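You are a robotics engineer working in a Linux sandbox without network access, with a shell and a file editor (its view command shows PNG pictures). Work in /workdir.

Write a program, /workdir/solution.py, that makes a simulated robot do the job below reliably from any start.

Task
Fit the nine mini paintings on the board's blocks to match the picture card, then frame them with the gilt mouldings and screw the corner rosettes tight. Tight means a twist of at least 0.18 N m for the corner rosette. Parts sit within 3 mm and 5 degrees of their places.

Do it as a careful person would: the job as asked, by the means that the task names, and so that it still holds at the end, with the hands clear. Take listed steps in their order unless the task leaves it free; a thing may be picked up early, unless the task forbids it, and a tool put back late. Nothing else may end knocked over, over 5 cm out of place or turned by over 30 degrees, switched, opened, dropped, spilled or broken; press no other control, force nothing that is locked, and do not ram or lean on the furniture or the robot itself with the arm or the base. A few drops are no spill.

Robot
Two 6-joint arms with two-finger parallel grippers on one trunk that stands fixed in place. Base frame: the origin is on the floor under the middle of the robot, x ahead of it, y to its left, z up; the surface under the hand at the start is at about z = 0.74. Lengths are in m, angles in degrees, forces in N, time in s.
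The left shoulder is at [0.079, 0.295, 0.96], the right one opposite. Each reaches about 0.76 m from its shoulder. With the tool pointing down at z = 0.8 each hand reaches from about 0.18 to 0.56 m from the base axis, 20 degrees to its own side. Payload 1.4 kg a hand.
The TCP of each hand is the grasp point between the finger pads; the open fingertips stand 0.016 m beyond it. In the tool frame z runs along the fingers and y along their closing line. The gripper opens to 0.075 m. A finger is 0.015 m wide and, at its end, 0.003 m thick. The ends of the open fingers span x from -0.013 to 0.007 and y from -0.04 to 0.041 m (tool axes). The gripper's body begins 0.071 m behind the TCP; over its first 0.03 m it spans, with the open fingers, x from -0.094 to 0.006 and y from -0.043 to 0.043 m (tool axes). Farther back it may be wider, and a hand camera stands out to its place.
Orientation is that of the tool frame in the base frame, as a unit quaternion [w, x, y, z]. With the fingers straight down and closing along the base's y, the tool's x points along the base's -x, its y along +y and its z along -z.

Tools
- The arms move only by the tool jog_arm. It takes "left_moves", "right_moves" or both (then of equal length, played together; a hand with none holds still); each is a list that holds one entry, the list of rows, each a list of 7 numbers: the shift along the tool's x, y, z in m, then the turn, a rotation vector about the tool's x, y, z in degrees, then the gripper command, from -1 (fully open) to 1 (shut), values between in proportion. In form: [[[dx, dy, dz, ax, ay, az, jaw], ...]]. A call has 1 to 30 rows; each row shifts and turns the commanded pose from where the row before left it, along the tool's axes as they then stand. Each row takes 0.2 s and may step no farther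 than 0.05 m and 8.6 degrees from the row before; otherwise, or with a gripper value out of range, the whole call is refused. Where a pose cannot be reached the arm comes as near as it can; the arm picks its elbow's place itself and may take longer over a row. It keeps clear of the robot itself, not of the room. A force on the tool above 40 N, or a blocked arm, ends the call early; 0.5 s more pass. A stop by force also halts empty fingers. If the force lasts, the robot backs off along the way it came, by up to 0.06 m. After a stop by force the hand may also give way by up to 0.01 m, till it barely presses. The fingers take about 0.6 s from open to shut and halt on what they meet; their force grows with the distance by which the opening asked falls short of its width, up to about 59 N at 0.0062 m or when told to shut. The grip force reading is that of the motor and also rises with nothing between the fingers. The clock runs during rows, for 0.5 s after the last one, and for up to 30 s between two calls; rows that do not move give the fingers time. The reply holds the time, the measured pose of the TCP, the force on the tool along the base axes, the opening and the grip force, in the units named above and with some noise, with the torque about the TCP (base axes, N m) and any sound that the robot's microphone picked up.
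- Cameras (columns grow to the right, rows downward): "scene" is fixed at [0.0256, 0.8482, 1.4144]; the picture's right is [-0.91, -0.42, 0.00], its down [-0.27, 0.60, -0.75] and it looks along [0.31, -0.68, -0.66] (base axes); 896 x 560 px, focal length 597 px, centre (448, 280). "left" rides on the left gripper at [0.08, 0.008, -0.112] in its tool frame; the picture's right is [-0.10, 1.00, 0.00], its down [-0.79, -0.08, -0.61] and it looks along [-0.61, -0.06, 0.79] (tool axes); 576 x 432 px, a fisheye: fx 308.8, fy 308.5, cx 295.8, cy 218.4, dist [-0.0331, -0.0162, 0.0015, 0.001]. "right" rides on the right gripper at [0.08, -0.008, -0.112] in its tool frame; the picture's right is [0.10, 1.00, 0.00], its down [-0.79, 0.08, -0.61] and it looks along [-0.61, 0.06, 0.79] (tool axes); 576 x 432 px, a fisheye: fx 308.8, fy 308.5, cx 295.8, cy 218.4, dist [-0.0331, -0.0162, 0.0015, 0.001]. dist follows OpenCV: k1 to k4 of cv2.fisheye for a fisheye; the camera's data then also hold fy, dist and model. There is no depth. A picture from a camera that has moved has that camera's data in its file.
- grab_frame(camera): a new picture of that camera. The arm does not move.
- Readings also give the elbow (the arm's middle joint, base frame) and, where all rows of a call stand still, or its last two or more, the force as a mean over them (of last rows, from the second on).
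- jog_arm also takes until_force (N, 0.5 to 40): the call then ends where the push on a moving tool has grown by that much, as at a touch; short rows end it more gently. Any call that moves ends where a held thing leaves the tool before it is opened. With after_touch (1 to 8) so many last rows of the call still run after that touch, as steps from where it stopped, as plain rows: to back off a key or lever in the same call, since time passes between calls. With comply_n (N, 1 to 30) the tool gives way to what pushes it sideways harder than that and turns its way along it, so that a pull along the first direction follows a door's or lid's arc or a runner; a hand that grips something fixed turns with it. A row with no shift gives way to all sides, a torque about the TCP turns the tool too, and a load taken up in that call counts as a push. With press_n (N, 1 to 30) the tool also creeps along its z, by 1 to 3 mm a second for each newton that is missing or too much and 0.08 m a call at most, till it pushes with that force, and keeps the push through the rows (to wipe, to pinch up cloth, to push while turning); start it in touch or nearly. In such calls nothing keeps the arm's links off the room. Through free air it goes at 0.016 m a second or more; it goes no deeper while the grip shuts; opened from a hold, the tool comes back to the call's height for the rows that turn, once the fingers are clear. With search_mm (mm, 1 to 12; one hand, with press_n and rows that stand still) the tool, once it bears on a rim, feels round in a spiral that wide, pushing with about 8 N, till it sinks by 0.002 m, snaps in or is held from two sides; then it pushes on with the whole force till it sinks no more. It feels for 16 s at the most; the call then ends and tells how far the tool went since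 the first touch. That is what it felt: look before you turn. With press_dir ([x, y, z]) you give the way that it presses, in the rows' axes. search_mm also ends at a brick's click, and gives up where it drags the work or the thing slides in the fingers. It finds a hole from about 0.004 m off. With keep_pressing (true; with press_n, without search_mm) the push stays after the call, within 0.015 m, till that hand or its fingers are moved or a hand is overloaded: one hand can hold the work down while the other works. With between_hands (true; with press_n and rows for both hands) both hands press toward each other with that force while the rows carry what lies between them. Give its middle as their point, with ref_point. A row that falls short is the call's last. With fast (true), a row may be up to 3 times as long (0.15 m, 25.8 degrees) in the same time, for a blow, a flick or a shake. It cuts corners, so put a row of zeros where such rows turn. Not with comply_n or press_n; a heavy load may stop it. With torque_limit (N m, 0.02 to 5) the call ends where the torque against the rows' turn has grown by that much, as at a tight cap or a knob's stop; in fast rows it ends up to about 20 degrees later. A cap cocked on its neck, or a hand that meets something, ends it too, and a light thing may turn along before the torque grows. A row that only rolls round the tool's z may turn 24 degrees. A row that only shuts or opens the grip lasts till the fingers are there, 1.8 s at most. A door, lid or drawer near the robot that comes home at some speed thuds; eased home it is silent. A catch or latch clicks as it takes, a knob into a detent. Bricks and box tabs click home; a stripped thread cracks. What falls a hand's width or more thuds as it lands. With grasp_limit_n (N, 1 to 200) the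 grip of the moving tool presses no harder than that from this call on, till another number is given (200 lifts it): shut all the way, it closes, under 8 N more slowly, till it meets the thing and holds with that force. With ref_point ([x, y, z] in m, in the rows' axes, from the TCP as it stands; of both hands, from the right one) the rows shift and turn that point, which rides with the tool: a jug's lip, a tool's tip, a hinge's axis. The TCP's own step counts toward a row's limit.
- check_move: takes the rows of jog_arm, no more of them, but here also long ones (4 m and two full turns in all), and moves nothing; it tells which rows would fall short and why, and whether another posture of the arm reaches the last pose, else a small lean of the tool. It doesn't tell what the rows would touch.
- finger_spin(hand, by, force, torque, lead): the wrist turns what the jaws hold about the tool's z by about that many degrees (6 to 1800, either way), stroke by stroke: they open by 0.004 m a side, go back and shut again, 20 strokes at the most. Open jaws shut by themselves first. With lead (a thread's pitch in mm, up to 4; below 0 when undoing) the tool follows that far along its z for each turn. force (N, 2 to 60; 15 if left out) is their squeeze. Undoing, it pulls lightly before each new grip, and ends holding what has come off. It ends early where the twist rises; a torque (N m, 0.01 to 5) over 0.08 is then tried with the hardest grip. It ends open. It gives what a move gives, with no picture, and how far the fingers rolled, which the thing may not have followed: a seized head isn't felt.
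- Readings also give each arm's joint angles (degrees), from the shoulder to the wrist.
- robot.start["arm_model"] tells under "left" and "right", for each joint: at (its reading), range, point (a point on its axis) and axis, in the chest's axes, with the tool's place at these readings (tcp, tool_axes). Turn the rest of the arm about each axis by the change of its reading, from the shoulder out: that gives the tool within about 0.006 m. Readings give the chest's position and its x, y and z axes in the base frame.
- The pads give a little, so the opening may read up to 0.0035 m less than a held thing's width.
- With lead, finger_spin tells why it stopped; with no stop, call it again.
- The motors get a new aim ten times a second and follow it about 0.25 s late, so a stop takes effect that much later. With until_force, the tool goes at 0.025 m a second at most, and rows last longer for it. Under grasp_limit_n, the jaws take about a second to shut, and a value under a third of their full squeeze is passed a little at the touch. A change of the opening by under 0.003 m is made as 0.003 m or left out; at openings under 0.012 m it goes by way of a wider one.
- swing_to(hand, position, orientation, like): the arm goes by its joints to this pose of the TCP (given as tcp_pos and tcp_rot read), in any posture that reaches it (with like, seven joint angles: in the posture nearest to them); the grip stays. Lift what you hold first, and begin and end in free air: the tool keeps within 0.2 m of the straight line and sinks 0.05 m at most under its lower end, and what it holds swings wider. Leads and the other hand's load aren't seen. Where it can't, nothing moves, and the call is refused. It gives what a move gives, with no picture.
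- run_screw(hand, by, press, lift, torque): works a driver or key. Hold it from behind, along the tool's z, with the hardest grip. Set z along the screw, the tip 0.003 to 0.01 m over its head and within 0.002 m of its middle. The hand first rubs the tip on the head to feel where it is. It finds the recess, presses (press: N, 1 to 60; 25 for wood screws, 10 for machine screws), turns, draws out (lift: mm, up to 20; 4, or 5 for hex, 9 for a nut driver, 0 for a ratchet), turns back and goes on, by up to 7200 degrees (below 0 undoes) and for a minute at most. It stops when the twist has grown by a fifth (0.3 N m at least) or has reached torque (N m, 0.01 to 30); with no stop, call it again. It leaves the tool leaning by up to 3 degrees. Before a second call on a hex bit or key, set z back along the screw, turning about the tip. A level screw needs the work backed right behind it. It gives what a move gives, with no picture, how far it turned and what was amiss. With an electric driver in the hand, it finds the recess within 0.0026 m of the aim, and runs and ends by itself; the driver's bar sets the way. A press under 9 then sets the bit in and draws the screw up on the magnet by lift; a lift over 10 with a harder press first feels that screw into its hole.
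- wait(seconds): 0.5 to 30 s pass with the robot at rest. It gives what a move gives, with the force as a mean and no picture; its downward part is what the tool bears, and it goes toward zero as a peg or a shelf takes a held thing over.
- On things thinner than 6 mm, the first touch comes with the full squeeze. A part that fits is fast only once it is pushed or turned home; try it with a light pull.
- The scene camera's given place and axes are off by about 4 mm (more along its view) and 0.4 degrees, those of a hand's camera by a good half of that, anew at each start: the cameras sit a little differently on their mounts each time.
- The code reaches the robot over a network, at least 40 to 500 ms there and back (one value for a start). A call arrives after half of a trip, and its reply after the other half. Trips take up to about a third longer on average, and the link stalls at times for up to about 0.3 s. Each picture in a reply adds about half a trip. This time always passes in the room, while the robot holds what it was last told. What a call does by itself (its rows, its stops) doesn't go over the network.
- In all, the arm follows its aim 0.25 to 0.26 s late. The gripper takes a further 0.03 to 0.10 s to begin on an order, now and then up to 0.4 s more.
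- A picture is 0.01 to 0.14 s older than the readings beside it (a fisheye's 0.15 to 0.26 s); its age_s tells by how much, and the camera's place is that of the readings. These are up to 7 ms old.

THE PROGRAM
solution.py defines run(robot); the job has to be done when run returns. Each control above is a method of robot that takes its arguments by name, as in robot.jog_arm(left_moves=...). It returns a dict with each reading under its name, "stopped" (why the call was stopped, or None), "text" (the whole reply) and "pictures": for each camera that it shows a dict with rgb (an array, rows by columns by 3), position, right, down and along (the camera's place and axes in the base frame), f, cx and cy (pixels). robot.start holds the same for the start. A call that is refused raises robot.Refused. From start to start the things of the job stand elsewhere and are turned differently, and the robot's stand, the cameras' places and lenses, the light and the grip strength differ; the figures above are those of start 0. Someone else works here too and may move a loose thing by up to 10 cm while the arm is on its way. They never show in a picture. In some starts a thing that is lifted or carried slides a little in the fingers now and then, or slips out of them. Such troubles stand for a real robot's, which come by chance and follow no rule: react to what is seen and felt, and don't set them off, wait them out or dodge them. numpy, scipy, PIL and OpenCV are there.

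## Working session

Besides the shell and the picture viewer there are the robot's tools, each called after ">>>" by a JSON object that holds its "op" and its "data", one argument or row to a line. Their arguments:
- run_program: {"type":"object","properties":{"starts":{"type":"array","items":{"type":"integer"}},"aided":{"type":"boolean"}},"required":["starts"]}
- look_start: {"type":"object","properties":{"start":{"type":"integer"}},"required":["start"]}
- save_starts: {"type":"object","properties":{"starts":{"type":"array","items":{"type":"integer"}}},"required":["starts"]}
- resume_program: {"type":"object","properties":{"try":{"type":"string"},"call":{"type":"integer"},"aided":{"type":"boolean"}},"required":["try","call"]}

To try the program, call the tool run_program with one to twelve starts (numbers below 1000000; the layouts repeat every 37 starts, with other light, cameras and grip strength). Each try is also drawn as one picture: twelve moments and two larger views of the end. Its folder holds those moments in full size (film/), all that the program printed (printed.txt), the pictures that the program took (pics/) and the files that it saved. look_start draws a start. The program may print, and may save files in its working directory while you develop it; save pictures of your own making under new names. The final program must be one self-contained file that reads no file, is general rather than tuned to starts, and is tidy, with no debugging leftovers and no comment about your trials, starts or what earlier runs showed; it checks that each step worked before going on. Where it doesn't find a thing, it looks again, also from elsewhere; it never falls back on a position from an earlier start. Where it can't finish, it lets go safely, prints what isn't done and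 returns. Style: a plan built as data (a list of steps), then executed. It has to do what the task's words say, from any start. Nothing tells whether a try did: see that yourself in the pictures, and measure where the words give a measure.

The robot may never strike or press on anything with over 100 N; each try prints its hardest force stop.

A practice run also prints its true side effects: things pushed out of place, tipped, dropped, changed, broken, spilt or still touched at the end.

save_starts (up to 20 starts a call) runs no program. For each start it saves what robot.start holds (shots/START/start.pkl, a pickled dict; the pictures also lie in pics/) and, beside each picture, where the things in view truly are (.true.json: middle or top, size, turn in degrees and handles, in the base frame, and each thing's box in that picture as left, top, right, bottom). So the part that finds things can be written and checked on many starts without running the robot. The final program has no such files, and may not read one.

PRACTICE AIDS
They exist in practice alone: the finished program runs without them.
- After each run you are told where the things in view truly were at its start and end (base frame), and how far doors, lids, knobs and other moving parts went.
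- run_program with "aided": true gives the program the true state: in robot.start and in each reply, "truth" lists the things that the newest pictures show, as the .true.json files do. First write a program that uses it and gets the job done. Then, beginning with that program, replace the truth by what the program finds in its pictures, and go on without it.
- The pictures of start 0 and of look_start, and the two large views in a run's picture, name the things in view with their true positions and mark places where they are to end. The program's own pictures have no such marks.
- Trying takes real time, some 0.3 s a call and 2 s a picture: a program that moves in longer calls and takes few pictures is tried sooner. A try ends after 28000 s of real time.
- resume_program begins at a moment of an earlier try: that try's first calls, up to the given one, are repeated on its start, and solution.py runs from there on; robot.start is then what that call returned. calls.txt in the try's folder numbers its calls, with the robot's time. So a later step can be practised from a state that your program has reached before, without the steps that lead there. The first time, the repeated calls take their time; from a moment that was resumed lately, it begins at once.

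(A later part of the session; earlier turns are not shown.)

```bash
cd /workdir; cat src/a_geometry.py src/b_arm.py
```

```text
"""Fits nine mini paintings on a board as a picture card shows them, frames them with four
mouldings and screws four rosettes tight.

The hand cameras find all things by their known shapes, and views of the board calibrate the arms.
The job is a list of steps (see make_plan); each step looks again, acts and checks its result.
Lengths are in metres and angles in radians; a pose is a 4 x 4 matrix.
"""
from contextlib import suppress
from dataclasses import dataclass, replace
from functools import cached_property, partial
from itertools import groupby, product

import cv2
import numpy as np
from numpy.linalg import inv, norm
from scipy.optimize import least_squares
from scipy.spatial.transform import Rotation

MM = 0.001
DEG = np.pi / 180
QUARTER = np.pi / 2
X, Y, Z = range(3)
TABLE = 0.74


class Setback(Exception):
    """Something did not go as planned; the step may be tried again."""


# ---------------------------------------------------------------------------------------- poses

def shift(x=0.0, y=0.0, z=0.0):
    offset = np.stack(np.broadcast_arrays(x, y, z), -1)
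    pose = np.tile(np.eye(4), offset.shape[:-1] + (1, 1))
    pose[..., :3, 3] = offset
    return pose


def turn(axis, angle):
    pose = np.tile(np.eye(4), np.shape(angle) + (1, 1))
    i, j = (axis + 1) % 3, (axis + 2) % 3
    pose[..., i, i] = pose[..., j, j] = np.cos(angle)
    pose[..., j, i] = np.sin(angle)
    pose[..., i, j] = -np.sin(angle)
    return pose


def upright(x, y, z, yaw):
    return shift(x, y, z) @ turn(Z, yaw)


def stance(x, y, z, heading, tilt):
    """A hand's pose: its heading, and its tilt back toward its camera, in degrees."""
    return upright(x, y, z, np.multiply(heading, DEG)) @ turn(Y, np.multiply(tilt, -DEG))


def motion(step):
    """The pose that a shift and a rotation vector (six numbers) stand for."""
    pose = shift(*step[:3])
    pose[:3, :3] = Rotation.from_rotvec(step[3:]).as_matrix()
    return pose


def step_of(pose):
    """The inverse of motion."""
    return np.concatenate([pose[..., :3, 3], Rotation.from_matrix(pose[..., :3, :3]).as_rotvec()], -1)


def place_of(pose):
    return pose[..., :3, 3]


def yaw_of(pose):
    return np.arctan2(pose[..., 1, 0], pose[..., 0, 0])


def lean_of(pose):
    return np.arccos(np.clip(pose[..., 2, 2], -1, 1))


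def levelled(pose):
    return upright(*place_of(pose), yaw_of(pose))


def miss(pose, place):
    """How far a pose is from a place: sideways and upward, and by which angle."""
    step = step_of(inv(place) @ pose)
    return norm(step[:2]), step[2], norm(step[3:])


def apply(pose, points):
    return np.asarray(points) @ np.swapaxes(pose[..., :3, :3], -1, -2) + (
        place_of(pose) if pose.ndim == 2 else place_of(pose)[..., None, :])


def wrap(angle, period=2 * np.pi):
    return (angle + period / 2) % period - period / 2


def unit(vectors):
    return vectors / (norm(vectors, axis=-1, keepdims=True) + 1e-12)


def rigid(axes, place):
    """The pose with the given place whose axes come nearest to the given columns."""
    left, _, right = np.linalg.svd(axes)
    pose = shift(*place)
    pose[:3, :3] = left @ right
    return pose
# ----------------------------------------------------------------------------------------- arms
# A hand's frame lies between the ends of the fingers: z runs up the fingers, y along their
# closing line and x away from the hand's camera.

SHOULDER_OUT, UPPER_ARM, FOREARM_OUT, FOREARM, WRIST = 0.02, 0.264, -0.06, 0.245, 0.074
KINK = np.arctan2(-FOREARM_OUT, FOREARM)
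WRIST_TO_TCP = shift(0.044, 0, 0.1664)
TCP_TO_HAND = shift(0.0025, 0, 0.016) @ turn(Y, np.pi)
JOINT_LOW = np.array([-100, -85, 20, -84, -84, -114]) * DEG
JOINT_HIGH = np.array([100, 114, 168, 84, 84, 114]) * DEG
BACKLASH = np.array([0.145, 0.058, 0.056, 0.02, 0.07, 0.048]) * DEG
FRICTION_LAG = np.array([0.08, 0.64, 0.32, 0.12, 0.2, 0.17]) * DEG + BACKLASH
STEADY_ELBOW = 35 * DEG
FULLY_OPEN = 0.075
FLEX = 0.15 * MM  # how far the fingertips give for each newton, unseen by the motors
# How far off a calibration may be: six joints, the base's place and lean, the camera's mount.
CALIBRATION_SPREAD = np.array([3 * DEG] * 6 + [6 * MM] * 3 + [0.5 * DEG] * 2 + [1.5 * MM] * 3 + [0.3 * DEG] * 3)


def camera_pose(picture):
    return rigid(np.array([picture[axis] for axis in ("right", "down", "along")]).T, picture["position"])


class Arm:
    """One arm: its calibrated kinematics, and moves that make up for the friction of its joints."""

    def __init__(self, robot, name):
        self.robot, self.name = robot, name
        self.side = 1 if name == "left" else -1
        self.base = shift(0.06, 0.3 * self.side, 0.96)
        self.calibration, self.frame = np.zeros(len(CALIBRATION_SPREAD)), np.eye(4)
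        self.joints, self.sag = np.zeros(6), np.zeros(6)
        self.read(robot.start)
        self.aim = self.motors
        self.given_mount = inv(self.tcp_at(self.motors) @ TCP_TO_HAND) @ camera_pose(robot.start["pictures"][name])
        self.opening = FULLY_OPEN
        self.fingertips = self.held = self.load = None

    def tcp_at(self, joints):
        """Where the motors put the TCP at these joint angles."""
        q = np.moveaxis(joints, -1, 0)
        return (self.base @ turn(Z, q[0]) @ shift(SHOULDER_OUT) @ turn(Y, q[1]) @ shift(z=UPPER_ARM)
                @ turn(Y, q[2]) @ shift(FOREARM_OUT, 0, FOREARM) @ turn(Y, q[3]) @ shift(z=WRIST)
                @ turn(X, q[4]) @ turn(Z, q[5]) @ WRIST_TO_TCP)

    def base_error(self):
        return self.frame @ self.base @ motion(np.append(self.calibration[6:11], 0)) @ inv(self.base)

    def hand_at(self, joints):
        """Where the hand truly is at these joint readings."""
        return self.base_error() @ self.tcp_at(joints + self.calibration[:6]) @ TCP_TO_HAND

    def mount(self):
        return shift(*self.calibration[11:14]) @ self.given_mount @ motion(np.r_[0, 0, 0, self.calibration[14:]])

    def solve(self, hand, limit=JOINT_LOW[2] - KINK):
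        """Joint readings for hand poses, and how much reach is to spare (below 0: it falls short)."""
        wrist = inv(self.base_error() @ self.base) @ hand @ inv(WRIST_TO_TCP @ TCP_TO_HAND)
        x, y, z = np.moveaxis(place_of(wrist), -1, 0)
        swing = np.arctan2(y, x)
        axes = turn(Z, -swing) @ wrist
        pitch = np.arctan2(axes[..., 0, 2], axes[..., 2, 2]) % (2 * np.pi)
        sway = -np.arcsin(np.clip(axes[..., 1, 2], -1, 1))
        roll = np.arctan2(axes[..., 1, 0], axes[..., 1, 1])
        out = np.hypot(x, y) - SHOULDER_OUT - WRIST * np.sin(pitch)
        up = z - WRIST * np.cos(pitch)
        lower = np.hypot(FOREARM_OUT, FOREARM)
        longest = UPPER_ARM ** 2 + lower ** 2 + 2 * UPPER_ARM * lower * np.cos(limit)
        spare = np.sqrt(np.maximum(longest - up ** 2, 0)) - out
        out = out + np.minimum(spare, 0)
        bend = np.arccos(np.clip((out ** 2 + up ** 2 - UPPER_ARM ** 2 - lower ** 2) / (2 * UPPER_ARM * lower), -1, 1))
        shoulder = np.arctan2(out, up) - np.arctan2(lower * np.sin(bend), UPPER_ARM + lower * np.cos(bend))
        joints = np.stack([swing, shoulder, bend + KINK, pitch - shoulder - bend - KINK, sway, roll], -1)
        return joints - self.calibration[:6], spare

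    def reaches(self, hand, margin=0.0):
        """Whether the hand can take these poses, with some length and angle to spare."""
        joints, spare = self.solve(hand)
        room = np.minimum(joints - JOINT_LOW, JOINT_HIGH - joints)[..., [0, 1, 3, 4, 5]].min(-1)
        return (spare >= margin) & (room >= margin * 5) & (joints[..., 2] <= JOINT_HIGH[2])

    def meets_body(self, hands, points):
        """Whether these points of the hand come too near the robot's platform or the arm's own column."""
        nominal = self.tcp_at(self.solve(hands)[0]) @ TCP_TO_HAND
        x, y, z = np.moveaxis(np.concatenate([apply(nominal, points), apply(hands, points) + (0.01, 0, 0.01)], -2), -1, 0)
        return ((x < 0.176) & (abs(y) < 0.46) & (z < 0.875) | (np.hypot(x - 0.06, abs(y) - 0.3) < 0.085)).any(-1)

    def read(self, reply):
        """Takes in a reply; the TCP's reading refines the coarser joint readings."""
        self.posture = list(reply[self.name + "_joint angles"])
        angles, sign = np.array(self.posture) * DEG, -self.side
        joints = np.array([sign * angles[0], angles[1], angles[3], angles[4],
                           sign * (angles[5] - QUARTER), sign * angles[6]])
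        w, *xyz = reply[self.name + "_tcp_rot"]
        tcp = rigid(Rotation.from_quat([*xyz, w]).as_matrix(), reply[self.name + "_tcp_pos"])
        errors = step_of(inv(tcp) @ self.tcp_at(joints + np.vstack([np.zeros(6), np.eye(6) * 1e-5])))
        errors /= [0.1 * MM] * 3 + [0.06 * DEG] * 3
        slopes = np.vstack([(errors[1:] - errors[0]).T / 1e-5, np.eye(6) / (0.04 * DEG)])
        self.set_motors(joints - np.linalg.lstsq(slopes, np.append(errors[0], np.zeros(6)), rcond=None)[0])
        self.gap = reply[self.name + "_gripper_width"]
        self.force = np.array(reply[self.name + "_wrist_force"])
        self.torque = np.array(reply[self.name + "_ft_torque"])

    def read_camera(self, picture):
        """Takes in the camera's place that comes with a picture: it is newer than the last reply."""
        hand = self.base_error() @ camera_pose(picture) @ inv(self.given_mount)
        self.set_motors(self.solve(hand, limit=0)[0] + self.calibration[:6])

    def set_motors(self, angles):
        """The joints trail their motors by the play in their gears."""
        self.motors, self.joints = angles, np.clip(self.joints, angles - BACKLASH, angles + BACKLASH)

    @property
    def hand(self):
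        return self.hand_at(self.joints)

    def pause(self, seconds):
        self.read(self.robot.wait(seconds=seconds))

    def send(self, aims, **options):
        """Plays joint aims as rows of jog_arm. Returns why it stopped early, or None."""
        jaw = float(np.clip(1 - 2 * self.opening / FULLY_OPEN, -1, 1))
        for first in range(0, len(aims), 30):
            chunk = np.vstack([self.aim, aims[first:first + 30]])
            tcps = self.tcp_at(chunk)
            steps = step_of(inv(tcps[:-1]) @ tcps[1:]) / ([1] * 3 + [DEG] * 3)
            fast = norm(steps[:, :3], axis=1).max() > 0.049 or norm(steps[:, 3:], axis=1).max() > 8.5
            reply = self.robot.jog_arm(**{self.name + "_moves": [[[*row, jaw] for row in steps.tolist()]]},
                                       **options, **({"fast": True} if fast else {}))
            self.read(reply)
            stopped = reply["stopped"] or next((key for key in reply if "out of reach" in key), None)
            self.aim = chunk[-1]
            if stopped:
                self.pause(0.5)
                self.aim = self.motors
                return stopped
        return None

    def follow(self, path, rest=1, free=True, **options):
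        """Follows joint angles; each aim leads its joint by the lag that friction and weight cause.
        In free air, the lag that remains corrects the guess of what the weight does."""
        path = np.vstack([self.joints, path])
        way = np.clip((self.aim - self.joints - self.sag) / FRICTION_LAG, -1, 1)
        aims = []
        for before, joints in zip(path, path[1:]):
            way = np.clip(way + (joints - before) / (0.05 * DEG), -1, 1)
            aims.append(np.clip(joints + self.sag + way * FRICTION_LAG, JOINT_LOW - 3 * DEG, JOINT_HIGH + 3 * DEG))
            if free:
                self.joints = np.clip(self.joints, joints - 0.5 * DEG, joints + 0.5 * DEG)
        stopped = self.send(np.array(aims + aims[-1:] * rest), **options)
        if stopped:
            raise Setback(stopped)
        if free and self.joints[2] > STEADY_ELBOW:
            lag = self.aim - self.joints
            moved = (self.joints - path[0]) * way > 0.05 * DEG
            sag = np.where(moved, (self.sag + lag - way * FRICTION_LAG) / 2, self.sag)
            self.sag = np.clip(np.clip(sag, lag - 1.3 * FRICTION_LAG, lag + 1.3 * FRICTION_LAG), -2 * DEG, 2 * DEG)

    def route(self, waypoints, stride=0.045, start=None):
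        """Joint angles along straight lines through hand poses; the roll keeps within its range."""
        path = [self.joints if start is None else self.solve(start)[0]]
        for goal in waypoints:
            joints = np.array([path[-1], self.solve(goal)[0]])
            ends = self.hand_at(joints)
            angles = Rotation.from_matrix(ends[:, :3, :3]).as_euler("ZYX")
            angles[:, 0] = joints[:, 0] - joints[:, 5] + wrap(angles[:, 0] - joints[:, 0] + joints[:, 5])
            count = 1 + int(max(norm(np.diff(place_of(ends), axis=0)) / stride, norm(np.diff(angles, axis=0)) / (15 * DEG)))
            yaw, pitch, roll = np.linspace(*angles, count + 1)[1:].T
            poses = upright(*np.linspace(*place_of(ends), count + 1)[1:].T, yaw) @ turn(Y, pitch) @ turn(X, roll)
            path.extend(np.clip(self.solve(poses)[0], JOINT_LOW - DEG, JOINT_HIGH + DEG))
        return np.array(path[1:])

    def go(self, *waypoints, stride=0.045, **options):
        self.follow(self.route(waypoints, stride), **options)

    def settle(self, goal, within, tries=3):
        """Corrects small errors until the fingertips are at the goal, within a distance or one for each axis."""
        for _ in range(tries):
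            error = step_of(inv(goal) @ self.hand)
            if norm(error[:3] / within) < 1 and norm(error[3:]) < np.max(within) * 20:
                break
            self.go(goal)

    def haul(self, goal):
        """Drags something heavy over the table, hardly pressing down. Each step adds to the aim what the
        joints lack, so that the hand keeps its lean against the drag. It ends early where the grip slips."""
        gap = self.gap
        for _ in range(30):
            (x, y, _), yaw = place_of(self.hand) - place_of(goal), yaw_of(self.hand @ inv(goal))
            steps = max(np.hypot(x, y) / 0.012, abs(yaw) / (4 * DEG))
            if steps < 0.3 or self.gap < gap - 4 * MM:
                break
            x, y, yaw = np.multiply((x, y, yaw), max(1 - 1 / steps, 0))
            height = self.hand[2, 3] + (self.force[Z] - 1) * 0.7 * MM
            near = upright(goal[0, 3] + x, goal[1, 3] + y, height, yaw) @ shift(*-place_of(goal)) @ goal
            self.send(self.aim + np.outer((0.33, 0.67, 1, 1, 1), self.solve(near)[0] - self.joints))
        self.go(self.hand, free=False)

    def grip(self, opening, **options):
        self.opening = opening
        self.send(np.array([self.aim] * 2), **options)

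    def reset_aim(self):
        """Sets the aim outright: a stop or a tool of the robot moves it by an unknown amount."""
        aim = self.joints + self.sag
        tcp = self.tcp_at(aim)
        *xyz, w = Rotation.from_matrix(tcp[:3, :3]).as_quat().tolist()
        with suppress(self.robot.Refused):
            self.read(self.robot.swing_to(hand=self.name, position=place_of(tcp).tolist(), orientation=[w, *xyz], like=self.posture))
            self.aim = aim
```

```bash
cd /workdir; sed -n 300,385p src/h_job.py; cat src/i_plan.py src/e_calibration.py
```

```text
            arm.held = None
            part.lose(spot)
            arm.grip(FULLY_OPEN, grasp_limit_n=200)
        self.look_around(arm)
        if part.pose is None:
            self.tip_over(spot[None] @ shift(0.3 * width) @ turn(Z, np.pi))

    def fetch(self, parts, goals_in):
        """Takes the part that is easiest to bring to a goal. If need be, it pushes the part into the clear first,
        or changes grasp or hand on the table. Returns the last hop, with the part in hand."""
        for count in range(7):
            hops = []
            for part in parts:
                if part.pose is None:
                    self.find(part)
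                room = self.room(part)
                hops.append(room.next_hop(part, goals_in(room), room.spots(part, part.pose, self.random),
                                          lambda shape: self.doubt * self.random.random(shape)))
            hop = min(hops, key=lambda hop: hop.effort)
            part, room = hop.part, self.room(hop.part)
            taking = room.efforts(part.kind, turns_of(part.kind, levelled(part.pose))).min() + self.doubt * (count == 0)
            if taking > 3 and not self.scene.over_board(part.pose):
                contacts, efforts = room.pushes(part)
                if efforts.min() + 1.5 < taking:
                    length, contact = self.choose(efforts, "")
                    self.push(part, contacts[contact], PUSHES[length])
                    continue
            if np.isinf(hop.effort):
                raise Setback(f"no grasp leads the {part.kind.name} to its place")
            self.take(hop)
            if hop.final:
                return hop
            self.lay_down(hop.arm, hop.target)
        raise Setback("the part does not get nearer to its place")

    def withdraw(self, arm):
        """Lifts a hand into free air, or, where the robot's body is in the way, up and away from that."""
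        try:
            arm.go(raised(arm.hand, TABLE + 0.07), stride=0.015, free=False)
        except Setback:
            arm.go(shift(0.05, 0, 0.04) @ arm.hand, stride=0.1, free=False)
        arm.reset_aim()

    def recover(self):
        """Brings the hands into free air and empties them."""
        for arm in self.arms:
            arm.pause(0.5)
            if arm.held and arm.gap < arm.held.kind.width - 5 * MM:
                arm.held.lose(arm.hand @ arm.load)
                arm.held = None
            if arm.held and arm.held.kind is ROSETTE and self.scene.over_board(arm.hand) and self.is_fast(arm):
                self.let_go(arm)
            if not arm.held and arm.opening < arm.gap - 2 * MM:
                arm.grip(arm.gap + 6 * MM)
            self.withdraw(arm)
            if arm.held:
                self.see_load(self.look(arm))
                spots, _ = self.room().spots(arm.held, arm.hand, self.random)
                hands = spots @ inv(arm.load)
                efforts = self.room().hand_efforts(arm, hands, hand_cloud(arm.gap + 6 * MM))
                efforts += norm(arm.solve(hands)[0] - arm.joints, axis=1) / 2
                if np.isinf(efforts.min()):
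                    raise Setback(f"there is no spot for the {arm.held.kind.name}")
                self.lay_down(arm, spots[efforts.argmin()])

    def find_lost(self):
        self.find(next(part for part in self.scene.loose() if part.pose is None))

    def turn_face_up(self):
        self.turn_over(next(part for part in self.scene.loose() if part.face_down))

    def put_aside(self, part, keep_clear=0):
        near = part.pose
        hop = self.fetch([part], lambda room: room.spots(part, near, self.random, keep_clear))
        self.lay_down(hop.arm, hop.target)

    def clear_board(self):
        """Takes a stray part off the board, unless it proves to sit in its place."""
        part = self.scene.strays()[0]
        part.place = self.scene.place_near(part)
        if part.place is None or not self.is_home(part):
            part.place = None
            self.put_aside(part)

    # ---- the board

# ----------------------------------------------------------------------------------------- plan

MOST_FAILURES = 8


@dataclass(eq=False)
class Step:
    """A step of the plan. Steps of one stage may be taken in any order; a step that comes undone is taken again.
    The job ends when a vital step has failed too often."""
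    stage: int
    name: str
    action: object
    is_done: object
    vital: bool = True
    failures: int = 0


def make_plan(job):
    scene = job.scene

    def each(stage, name, places, action, is_done, vital=True):
        return [Step(stage, f"{name} {number}", partial(action, place), partial(is_done, place), vital)
                for number, place in enumerate(places, 1)]

    def check(place):
        job.check(scene.part_at(place))

    def has(quality):
        return lambda place: getattr(scene.part_at(place), quality, False)

    return [Step(0, "read the card and find the parts", job.survey, lambda: scene.parts),
            Step(1, "find lost parts", job.find_lost, lambda: all(part.pose is not None for part in scene.parts)),
            Step(2, "clear the board", job.clear_board, lambda: not scene.strays()),
            Step(3, "turn parts face up", job.turn_face_up, lambda: not any(part.face_down for part in scene.parts)),
            Step(4, "bring the board within reach", job.pull_board, job.board_suits),
            *each(5, "fit painting", PAINTING_PLACES, job.fit_painting, scene.part_at),
            *each(6, "lay moulding", MOULDING_PLACES, job.lay_moulding, scene.part_at),
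            *each(7, "check moulding", MOULDING_PLACES, check, has("checked"), vital=False),
            *each(8, "start rosette", ROSETTE_PLACES, job.start_rosette, scene.part_at),
            *each(9, "tighten rosette", ROSETTE_PLACES, job.tighten, has("tight")),
            *each(10, "check painting", PAINTING_PLACES, check, has("checked"), vital=False),
            *each(10, "check rosette", ROSETTE_PLACES, check, has("checked"), vital=False),
            Step(11, "slide the board back", job.return_board, job.board_is_back, vital=False)]


def next_step(plan):
    """Of the earliest stage's steps that are still to do, the one that has failed least; or None."""
    for _, steps in groupby(plan, key=lambda step: step.stage):
        waiting = [step for step in steps if (step.vital or step.failures < MOST_FAILURES / 2) and not step.is_done()]
        if waiting:
            return min(waiting, key=lambda step: step.failures)
    return None


def attempt(job, name, action):
    """Returns whether an action went through."""
    try:
        action()
        return True
    except (Setback, job.robot.Refused) as setback:
        print(f"{name}: {setback}")
        return False


def execute(job, plan):
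    while (step := next_step(plan)) and step.failures < MOST_FAILURES:
        job.doubt = 0.5 * step.failures
        if not attempt(job, step.name, step.action) and not any(attempt(job, "recover", job.recover) for _ in range(5)):
            break
        step.failures += not step.is_done()


def run(robot):
    job = Job(robot)
    plan = make_plan(job)
    execute(job, plan)
    for arm in job.arms:
        attempt(job, "clear the hands", partial(job.park, arm))
    undone = [step.name for step in plan if not (job.scene.parts and step.is_done())]
    print("Not done: " + "; ".join(undone) if undone else "Done.")
# ---------------------------------------------------------------------------------- calibration

def find_fingertips(views):
    """Where the open hand lies in its camera's frame, from the brightest pixels of several pictures."""
    view = View(views[0].arm, dict(views[0].lens, rgb=np.max([view.lens["rgb"] for view in views], 0)))
    found = fit(view, FINGERTIPS, view.hand @ FINGERTIP_PLANE, (2.5 * MM, 1.2 * MM, 0.1 * DEG, 0.1 * DEG), 1 + 0 * view.clear)
    return place_of(inv(view.camera) @ found.pose @ inv(FINGERTIP_PLANE)) if found.support > 0.55 else None


def sight_bare_board(view, guess):
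    """The fit of the empty board near a guess, or None."""
    found = fit(view, BOARD, guess, (5 * MM, 12 * MM, 3 * DEG, 3 * DEG))
    found = fit(view, BOARD, found.pose, (2 * MM, 8 * MM, 3 * DEG, 2 * DEG))
    return found if found.count > 150 and found.support > 0.7 else None


def search_bare_board(views):
    """The board's rough place on which most views agree, and those views with their fits."""
    pattern, sightings = Pattern(BOARD, 3 * MM, 4), []
    for view in views:
        match = search(view, [pattern], shift(0.45, 0, TABLE + MAT_TOP), (0.27, 0.3), np.arange(-45, 45, 5) * DEG)[0]
        found = sight_bare_board(view, match[2] @ shift(z=-MAT_TOP))
        if found:
            sightings.append((view, found))
    if not sightings:
        raise Setback("the board is not in sight")
    places = np.array([place_of(found.pose) for _, found in sightings])
    agree = norm(places[:, None] - places, axis=2) < 0.05
    best = (agree @ [found.count for _, found in sightings] + 1e-3 * np.array([found.count for _, found in sightings])).argmax()
    board = upright(*places[best, :2], TABLE, wrap(yaw_of(sightings[best][1].pose), QUARTER))
    for _, found in sightings:
        found.pose = found.pose @ turn(Z, QUARTER * np.round((yaw_of(board) - yaw_of(found.pose)) / QUARTER))
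    return board, [sighting for sighting, agrees in zip(sightings, agree[best]) if agrees]


def calibrate(arm, sightings, board, leeway=0.1):
    """Fits an arm's calibration to sightings of the board, which may lie elsewhere by some leeway.
    Returns the board's pose and how many of the sightings it bears out."""
    joints = np.array([view.joints for view, _ in sightings])
    seen = np.array([inv(view.camera) @ found.pose for view, found in sightings])
    scatter = np.diag([0.7 * MM] * 3 + [0.15 * DEG] * 3) ** 2
    weights = inv(np.linalg.cholesky([found.covariance + scatter for _, found in sightings]))

    def pose_of(values):
        return board @ upright(values[0], values[1], 0, values[2])

    def misses(values):
        arm.calibration = values[3:] * CALIBRATION_SPREAD
        return step_of(inv(arm.hand_at(joints) @ arm.mount() @ seen) @ pose_of(values))

    def errors(values):
        return np.concatenate([(weights @ misses(values)[..., None]).ravel(), values[:3] / leeway, values[3:],
                               [] if arm.fingertips is None else apply(arm.mount(), arm.fingertips) / (0.1 * MM)])

    start = np.r_[0, 0, 0, arm.calibration / CALIBRATION_SPREAD]
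    values = least_squares(errors, start, loss="soft_l1", f_scale=2, x_scale="jac", ftol=1e-4, max_nfev=40).x
    return pose_of(values), int((norm(misses(values)[:, :3], axis=1) < 5 * MM).sum())


def recalibrate(arm, views, board, leeway=0.1):
    """Sights the board in all views where the present calibration expects it, and calibrates anew."""
    sightings = [(view, sight_bare_board(view, board)) for view in views]
    sightings = [(view, found) for view, found in sightings if found]
    return calibrate(arm, sightings, board, leeway) if sightings else (board, 0)
```

```bash
cd /workdir; cat src/g_room.py; head -60 runs/039_start2008/calls.txt | cut -c1-260; head -30 runs/039_start2008/printed.txt | cut -c1-250
```

```text
# --------------------------------------------------------------------------- grasps and ways

HOVER, CLOSE, WIDE, FINGER_END = 0.045, 4 * MM, 12 * MM, 0.025
HEADINGS = turn(Z, np.arange(0, 360, 15) * DEG)
RUN_UP, PUSHES = 0.018, np.arange(0.02, 0.15, 0.02)
FIRST_TURN, STROKE = 90 * DEG, 180 * DEG


@dataclass
class Hop:
    """One carry of a part: by which arm and grasp, from where to where, and whether that is its goal."""
    effort: float
    part: Part
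    arm: Arm
    grasp: np.ndarray
    source: np.ndarray
    target: np.ndarray
    final: bool


def raised(pose, height):
    return shift(z=max(0, height - pose[2, 3])) @ pose


def turns_of(kind, pose):
    """The poses that count as the same: a rosette may be turned anyhow."""
    return pose @ HEADINGS[:None if kind is ROSETTE else 1]


class Room:
    """The free space over the table, as if one part were not there."""

    def __init__(self, scene, arms, without=None):
        self.scene, self.arms = scene, arms
        relief = scene.relief(without)
        self.charts = {margin: widened(relief, margin) for margin in (0, CLOSE, WIDE)}

    def meets(self, points, margin):
        """Whether each set of points comes within a margin of something on the table."""
        heights = at(self.charts[margin], points)
        return ((heights > 0) & (TABLE + heights + margin > points[..., 2])).any(-1)

    def hand_efforts(self, arm, hands, cloud, spare=2 * MM):
        """How awkward hand poses are: infinitely, where they are blocked or lack that much reach to spare."""
        efforts = np.full(hands.shape[:-2], np.inf)
        usable = arm.reaches(hands, spare) & arm.reaches(shift(z=HOVER) @ hands, spare - 4 * MM)
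        hands = hands[usable]
        points = apply(hands, cloud)
        strain = np.interp(arm.solve(hands)[1], (0, 0.012, 0.02, 0.03), (3, 1.6, 0.5, 0)) + 0.4 * ~arm.reaches(hands, 15 * MM)
        blocked = self.meets(points[:, cloud[:, 2] > FINGER_END], 0) | arm.meets_body(hands, cloud)
        efforts[usable] = np.where(blocked, np.inf, 4 * self.meets(points, 0) + 1.5 * self.meets(points, CLOSE) + strain)
        return efforts

    def efforts(self, kind, poses, fingers=True, spare=2 * MM):
        """The effort of each grasp, by each arm, on a part at each pose; the fingers' ends may be left out."""
        cloud = hand_cloud(kind.width + 4 * MM)
        cloud = cloud if fingers else cloud[cloud[:, 2] > FINGER_END]
        efforts = np.stack([self.hand_efforts(arm, poses[:, None] @ kind.grasps, cloud, spare) for arm in self.arms], 1)
        _, offset, _, tilt = kind.grips
        return efforts + ((tilt - 10) / 50) ** 2 + 0.8 * (abs(offset) > 0.06)

    def fitting(self, kind, board, place, stroke=STROKE):
        """The poses in which a part fits a place on the board, and the efforts of putting it there.
        A rosette needs room for a stroke, which best begins with the camera facing the board."""
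        _, offset, _, tilt = kind.grips
        poses = turns_of(kind, board @ place)
        efforts = self.efforts(kind, poses, False, 8 * MM) + ((tilt - 10) / 25) ** 2
        if kind is ROSETTE:
            efforts = np.mean([np.roll(efforts, step, 0) for step in range(round(stroke / DEG / 15) + 1)], 0)
            efforts += 2.5 * np.maximum(HEADINGS[:, :2, X] @ unit(place_of(place)[:2]), 0)[:, None, None] ** 2
        suitable = ((offset < 0) == (kind is MOULDING)) & (abs(tilt) <= kind.most_tilt)
        return poses, np.where(suitable, efforts, np.inf)

    def spots(self, part, near, random, keep_clear=0):
        """Free spots on the table where a part can be laid down, and the efforts of doing so."""
        x, y, yaw = random.uniform((0.2, -0.6, 0), (0.65, 0.6, 2 * np.pi), (4000, 3)).T
        poses = upright(x, y, TABLE, yaw)
        taken = self.charts[WIDE] + widened(self.scene.off_table + keep_clear, WIDE) + (GRID_X < 0.19)
        poses = poses[~at(taken, apply(poses, part.shape[0].hull)).any(-1)][:500]
        return poses, self.efforts(part.kind, poses) + norm(place_of(poses) - place_of(near), axis=1)[:, None, None]

    def pushes(self, part):
        """Contacts on a part's rim (x along the push), and the efforts of pushing it there
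        with the shut fingers by each length in PUSHES and taking it in the pose that it swings into."""
        points, outward, _ = (some[::len(some) // 16] for some in part.shape[0].rim)
        contacts = levelled(part.pose) @ upright(*points.T, 0, np.arctan2(-outward[:, Y], -outward[:, X]))
        slants = np.tile((-20 * DEG, 0, 20 * DEG), len(contacts))
        contacts = contacts.repeat(3, 0) @ turn(Z, slants)
        trailing, efforts = inv(contacts) @ levelled(part.pose), []
        troubles = self.efforts(FINGER, contacts[1::3] @ shift(-RUN_UP)).min((1, 2)).repeat(3)
        for length in PUSHES:
            swing = PUSHES[0] * trailing[:, Y, 3] / ((points ** 2).sum(1).mean() / 2 + (trailing[:, :2, 3] ** 2).sum(1))
            trailing, slants = turn(Z, swing) @ trailing, slants - swing
            poses = contacts @ shift(length) @ trailing
            troubles = (troubles + 0.1 + slants ** 2 + 4 * at(self.charts[0], apply(poses, part.shape[0].hull)).mean(1)
                        + 100 * at(self.scene.off_table, apply(poses, part.shape[0].hull * 0.6)).any(1))
            remote = norm(abs(place_of(poses)[:, :2]) - (0.38, 0.3), axis=1)
            efforts.append(troubles + np.minimum(self.efforts(part.kind, poses).min((1, 2)), 3 + 30 * remote))
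        return contacts, np.array(efforts)

    def next_hop(self, part, goals, spots, noise):
        """The first carry on the easiest way to a goal, which may lead over spots and both arms."""
        sources = turns_of(part.kind, levelled(part.pose))
        taking = self.efforts(part.kind, sources)
        taking += noise(taking.shape)
        targets, laying = (np.concatenate(pair) for pair in zip(goals, spots))
        final = np.arange(len(targets)) < len(goals[0])
        onward = laying + np.where(final, 0, np.inf)[:, None, None]
        for _ in range(3):
            to_go = np.where(final, 0, 1.5 + (laying + onward.min(0)).min((1, 2)))
            onward = laying + to_go[:, None, None]
        totals = taking.min(0) + onward.min(0)
        arm, grasp = np.unravel_index(totals.argmin(), totals.shape)
        target = onward[:, arm, grasp].argmin()
        return Hop(totals.min(), part, self.arms[arm], part.kind.grasps[grasp], sources[taking[:, arm, grasp].argmin()],
                   targets[target], final[target])

    def way(self, arm, goal):
        """Joint angles along a free way to a hand pose."""
        cloud = hand_cloud(max(arm.gap, arm.opening))
        if arm.held:
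            cloud = np.vstack([cloud, apply(arm.load, arm.held.shape[0].hull)])
        ways = [[goal]]
        for height in min(arm.hand[2, 3], goal[2, 3]) + np.array([0.03, 0.07, 0.12, 0.2, 0.28]):
            ways += [[raised(arm.hand, height), *hub, raised(goal, height), goal]
                     for hub in ([], [stance(0.38, 0.25 * arm.side, height, 0, 10)])]
        troubles = []
        for waypoints in ways:
            joints = arm.route(waypoints, stride=0.02)
            hands = arm.hand_at(joints)
            points = apply(hands, cloud)
            cramped = ((joints < JOINT_LOW) | (joints > JOINT_HIGH)).any(1) | (joints[:, 2] < 28 * DEG)
            troubles.append((self.meets(points, WIDE) + 3 * cramped + 10 * (self.meets(points, 0) | arm.meets_body(hands, cloud))).sum())
            if not troubles[-1]:
                break
        path = np.vstack([arm.joints, arm.route(ways[np.argmin(troubles)])])
        return np.vstack([path[1:-1], path[-2] + np.outer((0.5, 0.8, 0.94, 1), path[-1] - path[-2])])

    def viewpoints(self, arm, target):
        """The free hand poses from which a place can be seen."""
        heading, tilt, height = np.array(list(product(range(-180, 180, 15), (-10, 5, 20, 35), (0.09, 0.14, 0.22)))).T
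        hands = stance(*place_of(target)[:2], TABLE, heading, tilt) @ shift(0.02, 0, height)
        cloud = hand_cloud(FULLY_OPEN)
        return hands[arm.reaches(hands, 0.01) & ~self.meets(apply(hands, cloud), WIDE) & ~arm.meets_body(hands, cloud)]

    def view_efforts(self, view, hands, part):
        """How poorly a fitted part and the paintings would show with a view's hand in these poses."""
        x, y, z = place_of(inv(part.pose) @ hands @ view.arm.mount()).T
        off = (x, abs(y) - 0.11, z - 0.22, 0.05 * (y < 0)) if part.kind is MOULDING else (np.hypot(x, y) - 0.1, z - 0.2)
        paintings = place_of(self.scene.board @ PAINTING_PLACES)
        overhead = (part.kind is MOULDING) & (abs(y) < 0.3 * z)
        return (10 * norm(off, axis=0) + 100 * overhead - 4 * view.shows(part.hull, hands).mean(1)
                - 1.5 * view.shows(paintings, hands).mean(1) + 0.15 * norm(view.arm.solve(hands)[0] - view.arm.joints, axis=1))

    def outlooks(self, arm, target, count):
        """Hand poses that show a place from postures as different as can be."""
        hands = self.viewpoints(arm, target)
        if not len(hands):
            return hands
        postures = arm.solve(hands)[0] * (1, 1, 0.6, 1, 2, 0.5)
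        chosen = [postures[:, 5].argmax()]
        while len(chosen) < count:
            chosen.append(norm(postures[:, None] - postures[chosen], axis=2).min(1).argmax())
        return hands[sorted(chosen, key=lambda index: postures[index, 5])]

    def framing_effort(self, board):
        """The effort of fitting the frame with the board at this pose."""
        return sum(self.fitting(kind, board, place)[1].min()
                   for kind, places in ((ROSETTE, ROSETTE_PLACES), (MOULDING, MOULDING_PLACES)) for place in places)

    def working_pose(self):
        """The pose of the board at and around which the hands can best work on it, with its feet on the table."""
        boards = upright(np.arange(0.35, 0.44, 6 * MM)[:, None], np.array([-0.02, 0, 0.02]), TABLE, 0)
        efforts = np.array([[min(self.framing_effort(board), 30) for board in row] for row in boards])
        efforts += 30 * at(self.scene.off_table, apply(boards, BOARD[0].hull * 0.88)).any(-1)
        efforts = efforts[:-2] + efforts[1:-1] + efforts[2:]
        return boards[1:-1][np.unravel_index(efforts.argmin(), efforts.shape)]
1 2.9 s jog_arm
2 5.9 s jog_arm
3 7.5 s wait
4 7.6 s grab_frame
5 10.5 s jog_arm
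6 10.5 s grab_frame
7 13.6 s jog_arm
8 13.7 s grab_frame
9 15.9 s jog_arm
10 16.0 s grab_frame
11 19.0 s jog_arm
12 19.1 s grab_frame
13 22.1 s jog_arm
14 22.2 s grab_frame
15 24.2 s jog_arm
16 24.3 s grab_frame
17 26.6 s jog_arm
18 26.6 s grab_frame
19 32.1 s jog_arm
20 32.2 s grab_frame
21 37.3 s jog_arm
22 38.9 s wait
23 38.9 s grab_frame
24 41.6 s jog_arm
25 41.6 s grab_frame
26 43.9 s jog_arm
27 44.0 s grab_frame
28 46.2 s jog_arm
29 47.8 s wait
30 47.9 s grab_frame
31 50.3 s jog_arm
32 50.4 s grab_frame
33 56.4 s jog_arm
34 58.0 s wait
35 58.1 s grab_frame
36 65.2 s jog_arm
37 67.8 s jog_arm
38 69.4 s wait
39 69.5 s grab_frame
40 72.2 s jog_arm
41 72.2 s grab_frame
42 75.3 s jog_arm
43 75.4 s grab_frame
44 77.6 s jog_arm
45 77.7 s grab_frame
46 80.8 s jog_arm
47 80.8 s grab_frame
48 83.9 s jog_arm
49 84.0 s grab_frame
50 86.0 s jog_arm
51 86.1 s grab_frame
52 88.3 s jog_arm
53 88.4 s grab_frame
54 96.1 s jog_arm
55 96.3 s grab_frame
56 99.0 s jog_arm
57 99.0 s grab_frame
58 101.3 s jog_arm
59 101.3 s grab_frame
60 103.6 s jog_arm
read the card and find the parts: stopped in row 9 (left hand): the arm was blocked; the commanded pose is now the measured one
read the card and find the parts: the card's picture is not seen whole
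read the card and find the parts: the card's picture is not seen whole
read the card and find the parts: stopped in row 9 (left hand): the arm was blocked; the commanded pose is now the measured one
read the card and find the parts: stopped in row 9 (left hand): the arm was blocked; the commanded pose is now the measured one
bring the board within reach: the painting is not where it was
fit painting 1: the board has been moved
fit painting 3: the painting is not where it was
fit painting 4: the painting lies out of this grasp's reach
fit painting 5: stopped in row 14 (left hand): the arm was blocked; the commanded pose is now the measured one
fit painting 7: the board is not where it was
fit painting 3: the painting is not where it was
fit painting 4: the painting is not where it was
fit painting 3: the painting is not where it was
fit painting 4: the board is not where it was
fit painting 3: stopped in row 1 (left hand): the arm was blocked (hand on something outside); the commanded pose is now the measured one
fit painting 4: the painting is not where it was
fit painting 3: stopped in row 1 (left hand): the arm was blocked (hand on something outside); the commanded pose is now the measured one
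fit painting 4: stopped in row 12 (left hand): the arm was blocked; the commanded pose is now the measured one
fit painting 3: the painting is not where it was
fit painting 4: the painting does not go onto its block
fit painting 3: the painting is not where it was
lay moulding 1: the board has been moved
bring the board within reach: the board has been moved
lay moulding 2: the board has been moved
bring the board within reach: the board has been moved
lay moulding 3: the board has been moved
bring the board within reach: the board has been moved
bring the board within reach: the board has been moved
start rosette 1: the rosette is not where it was
```

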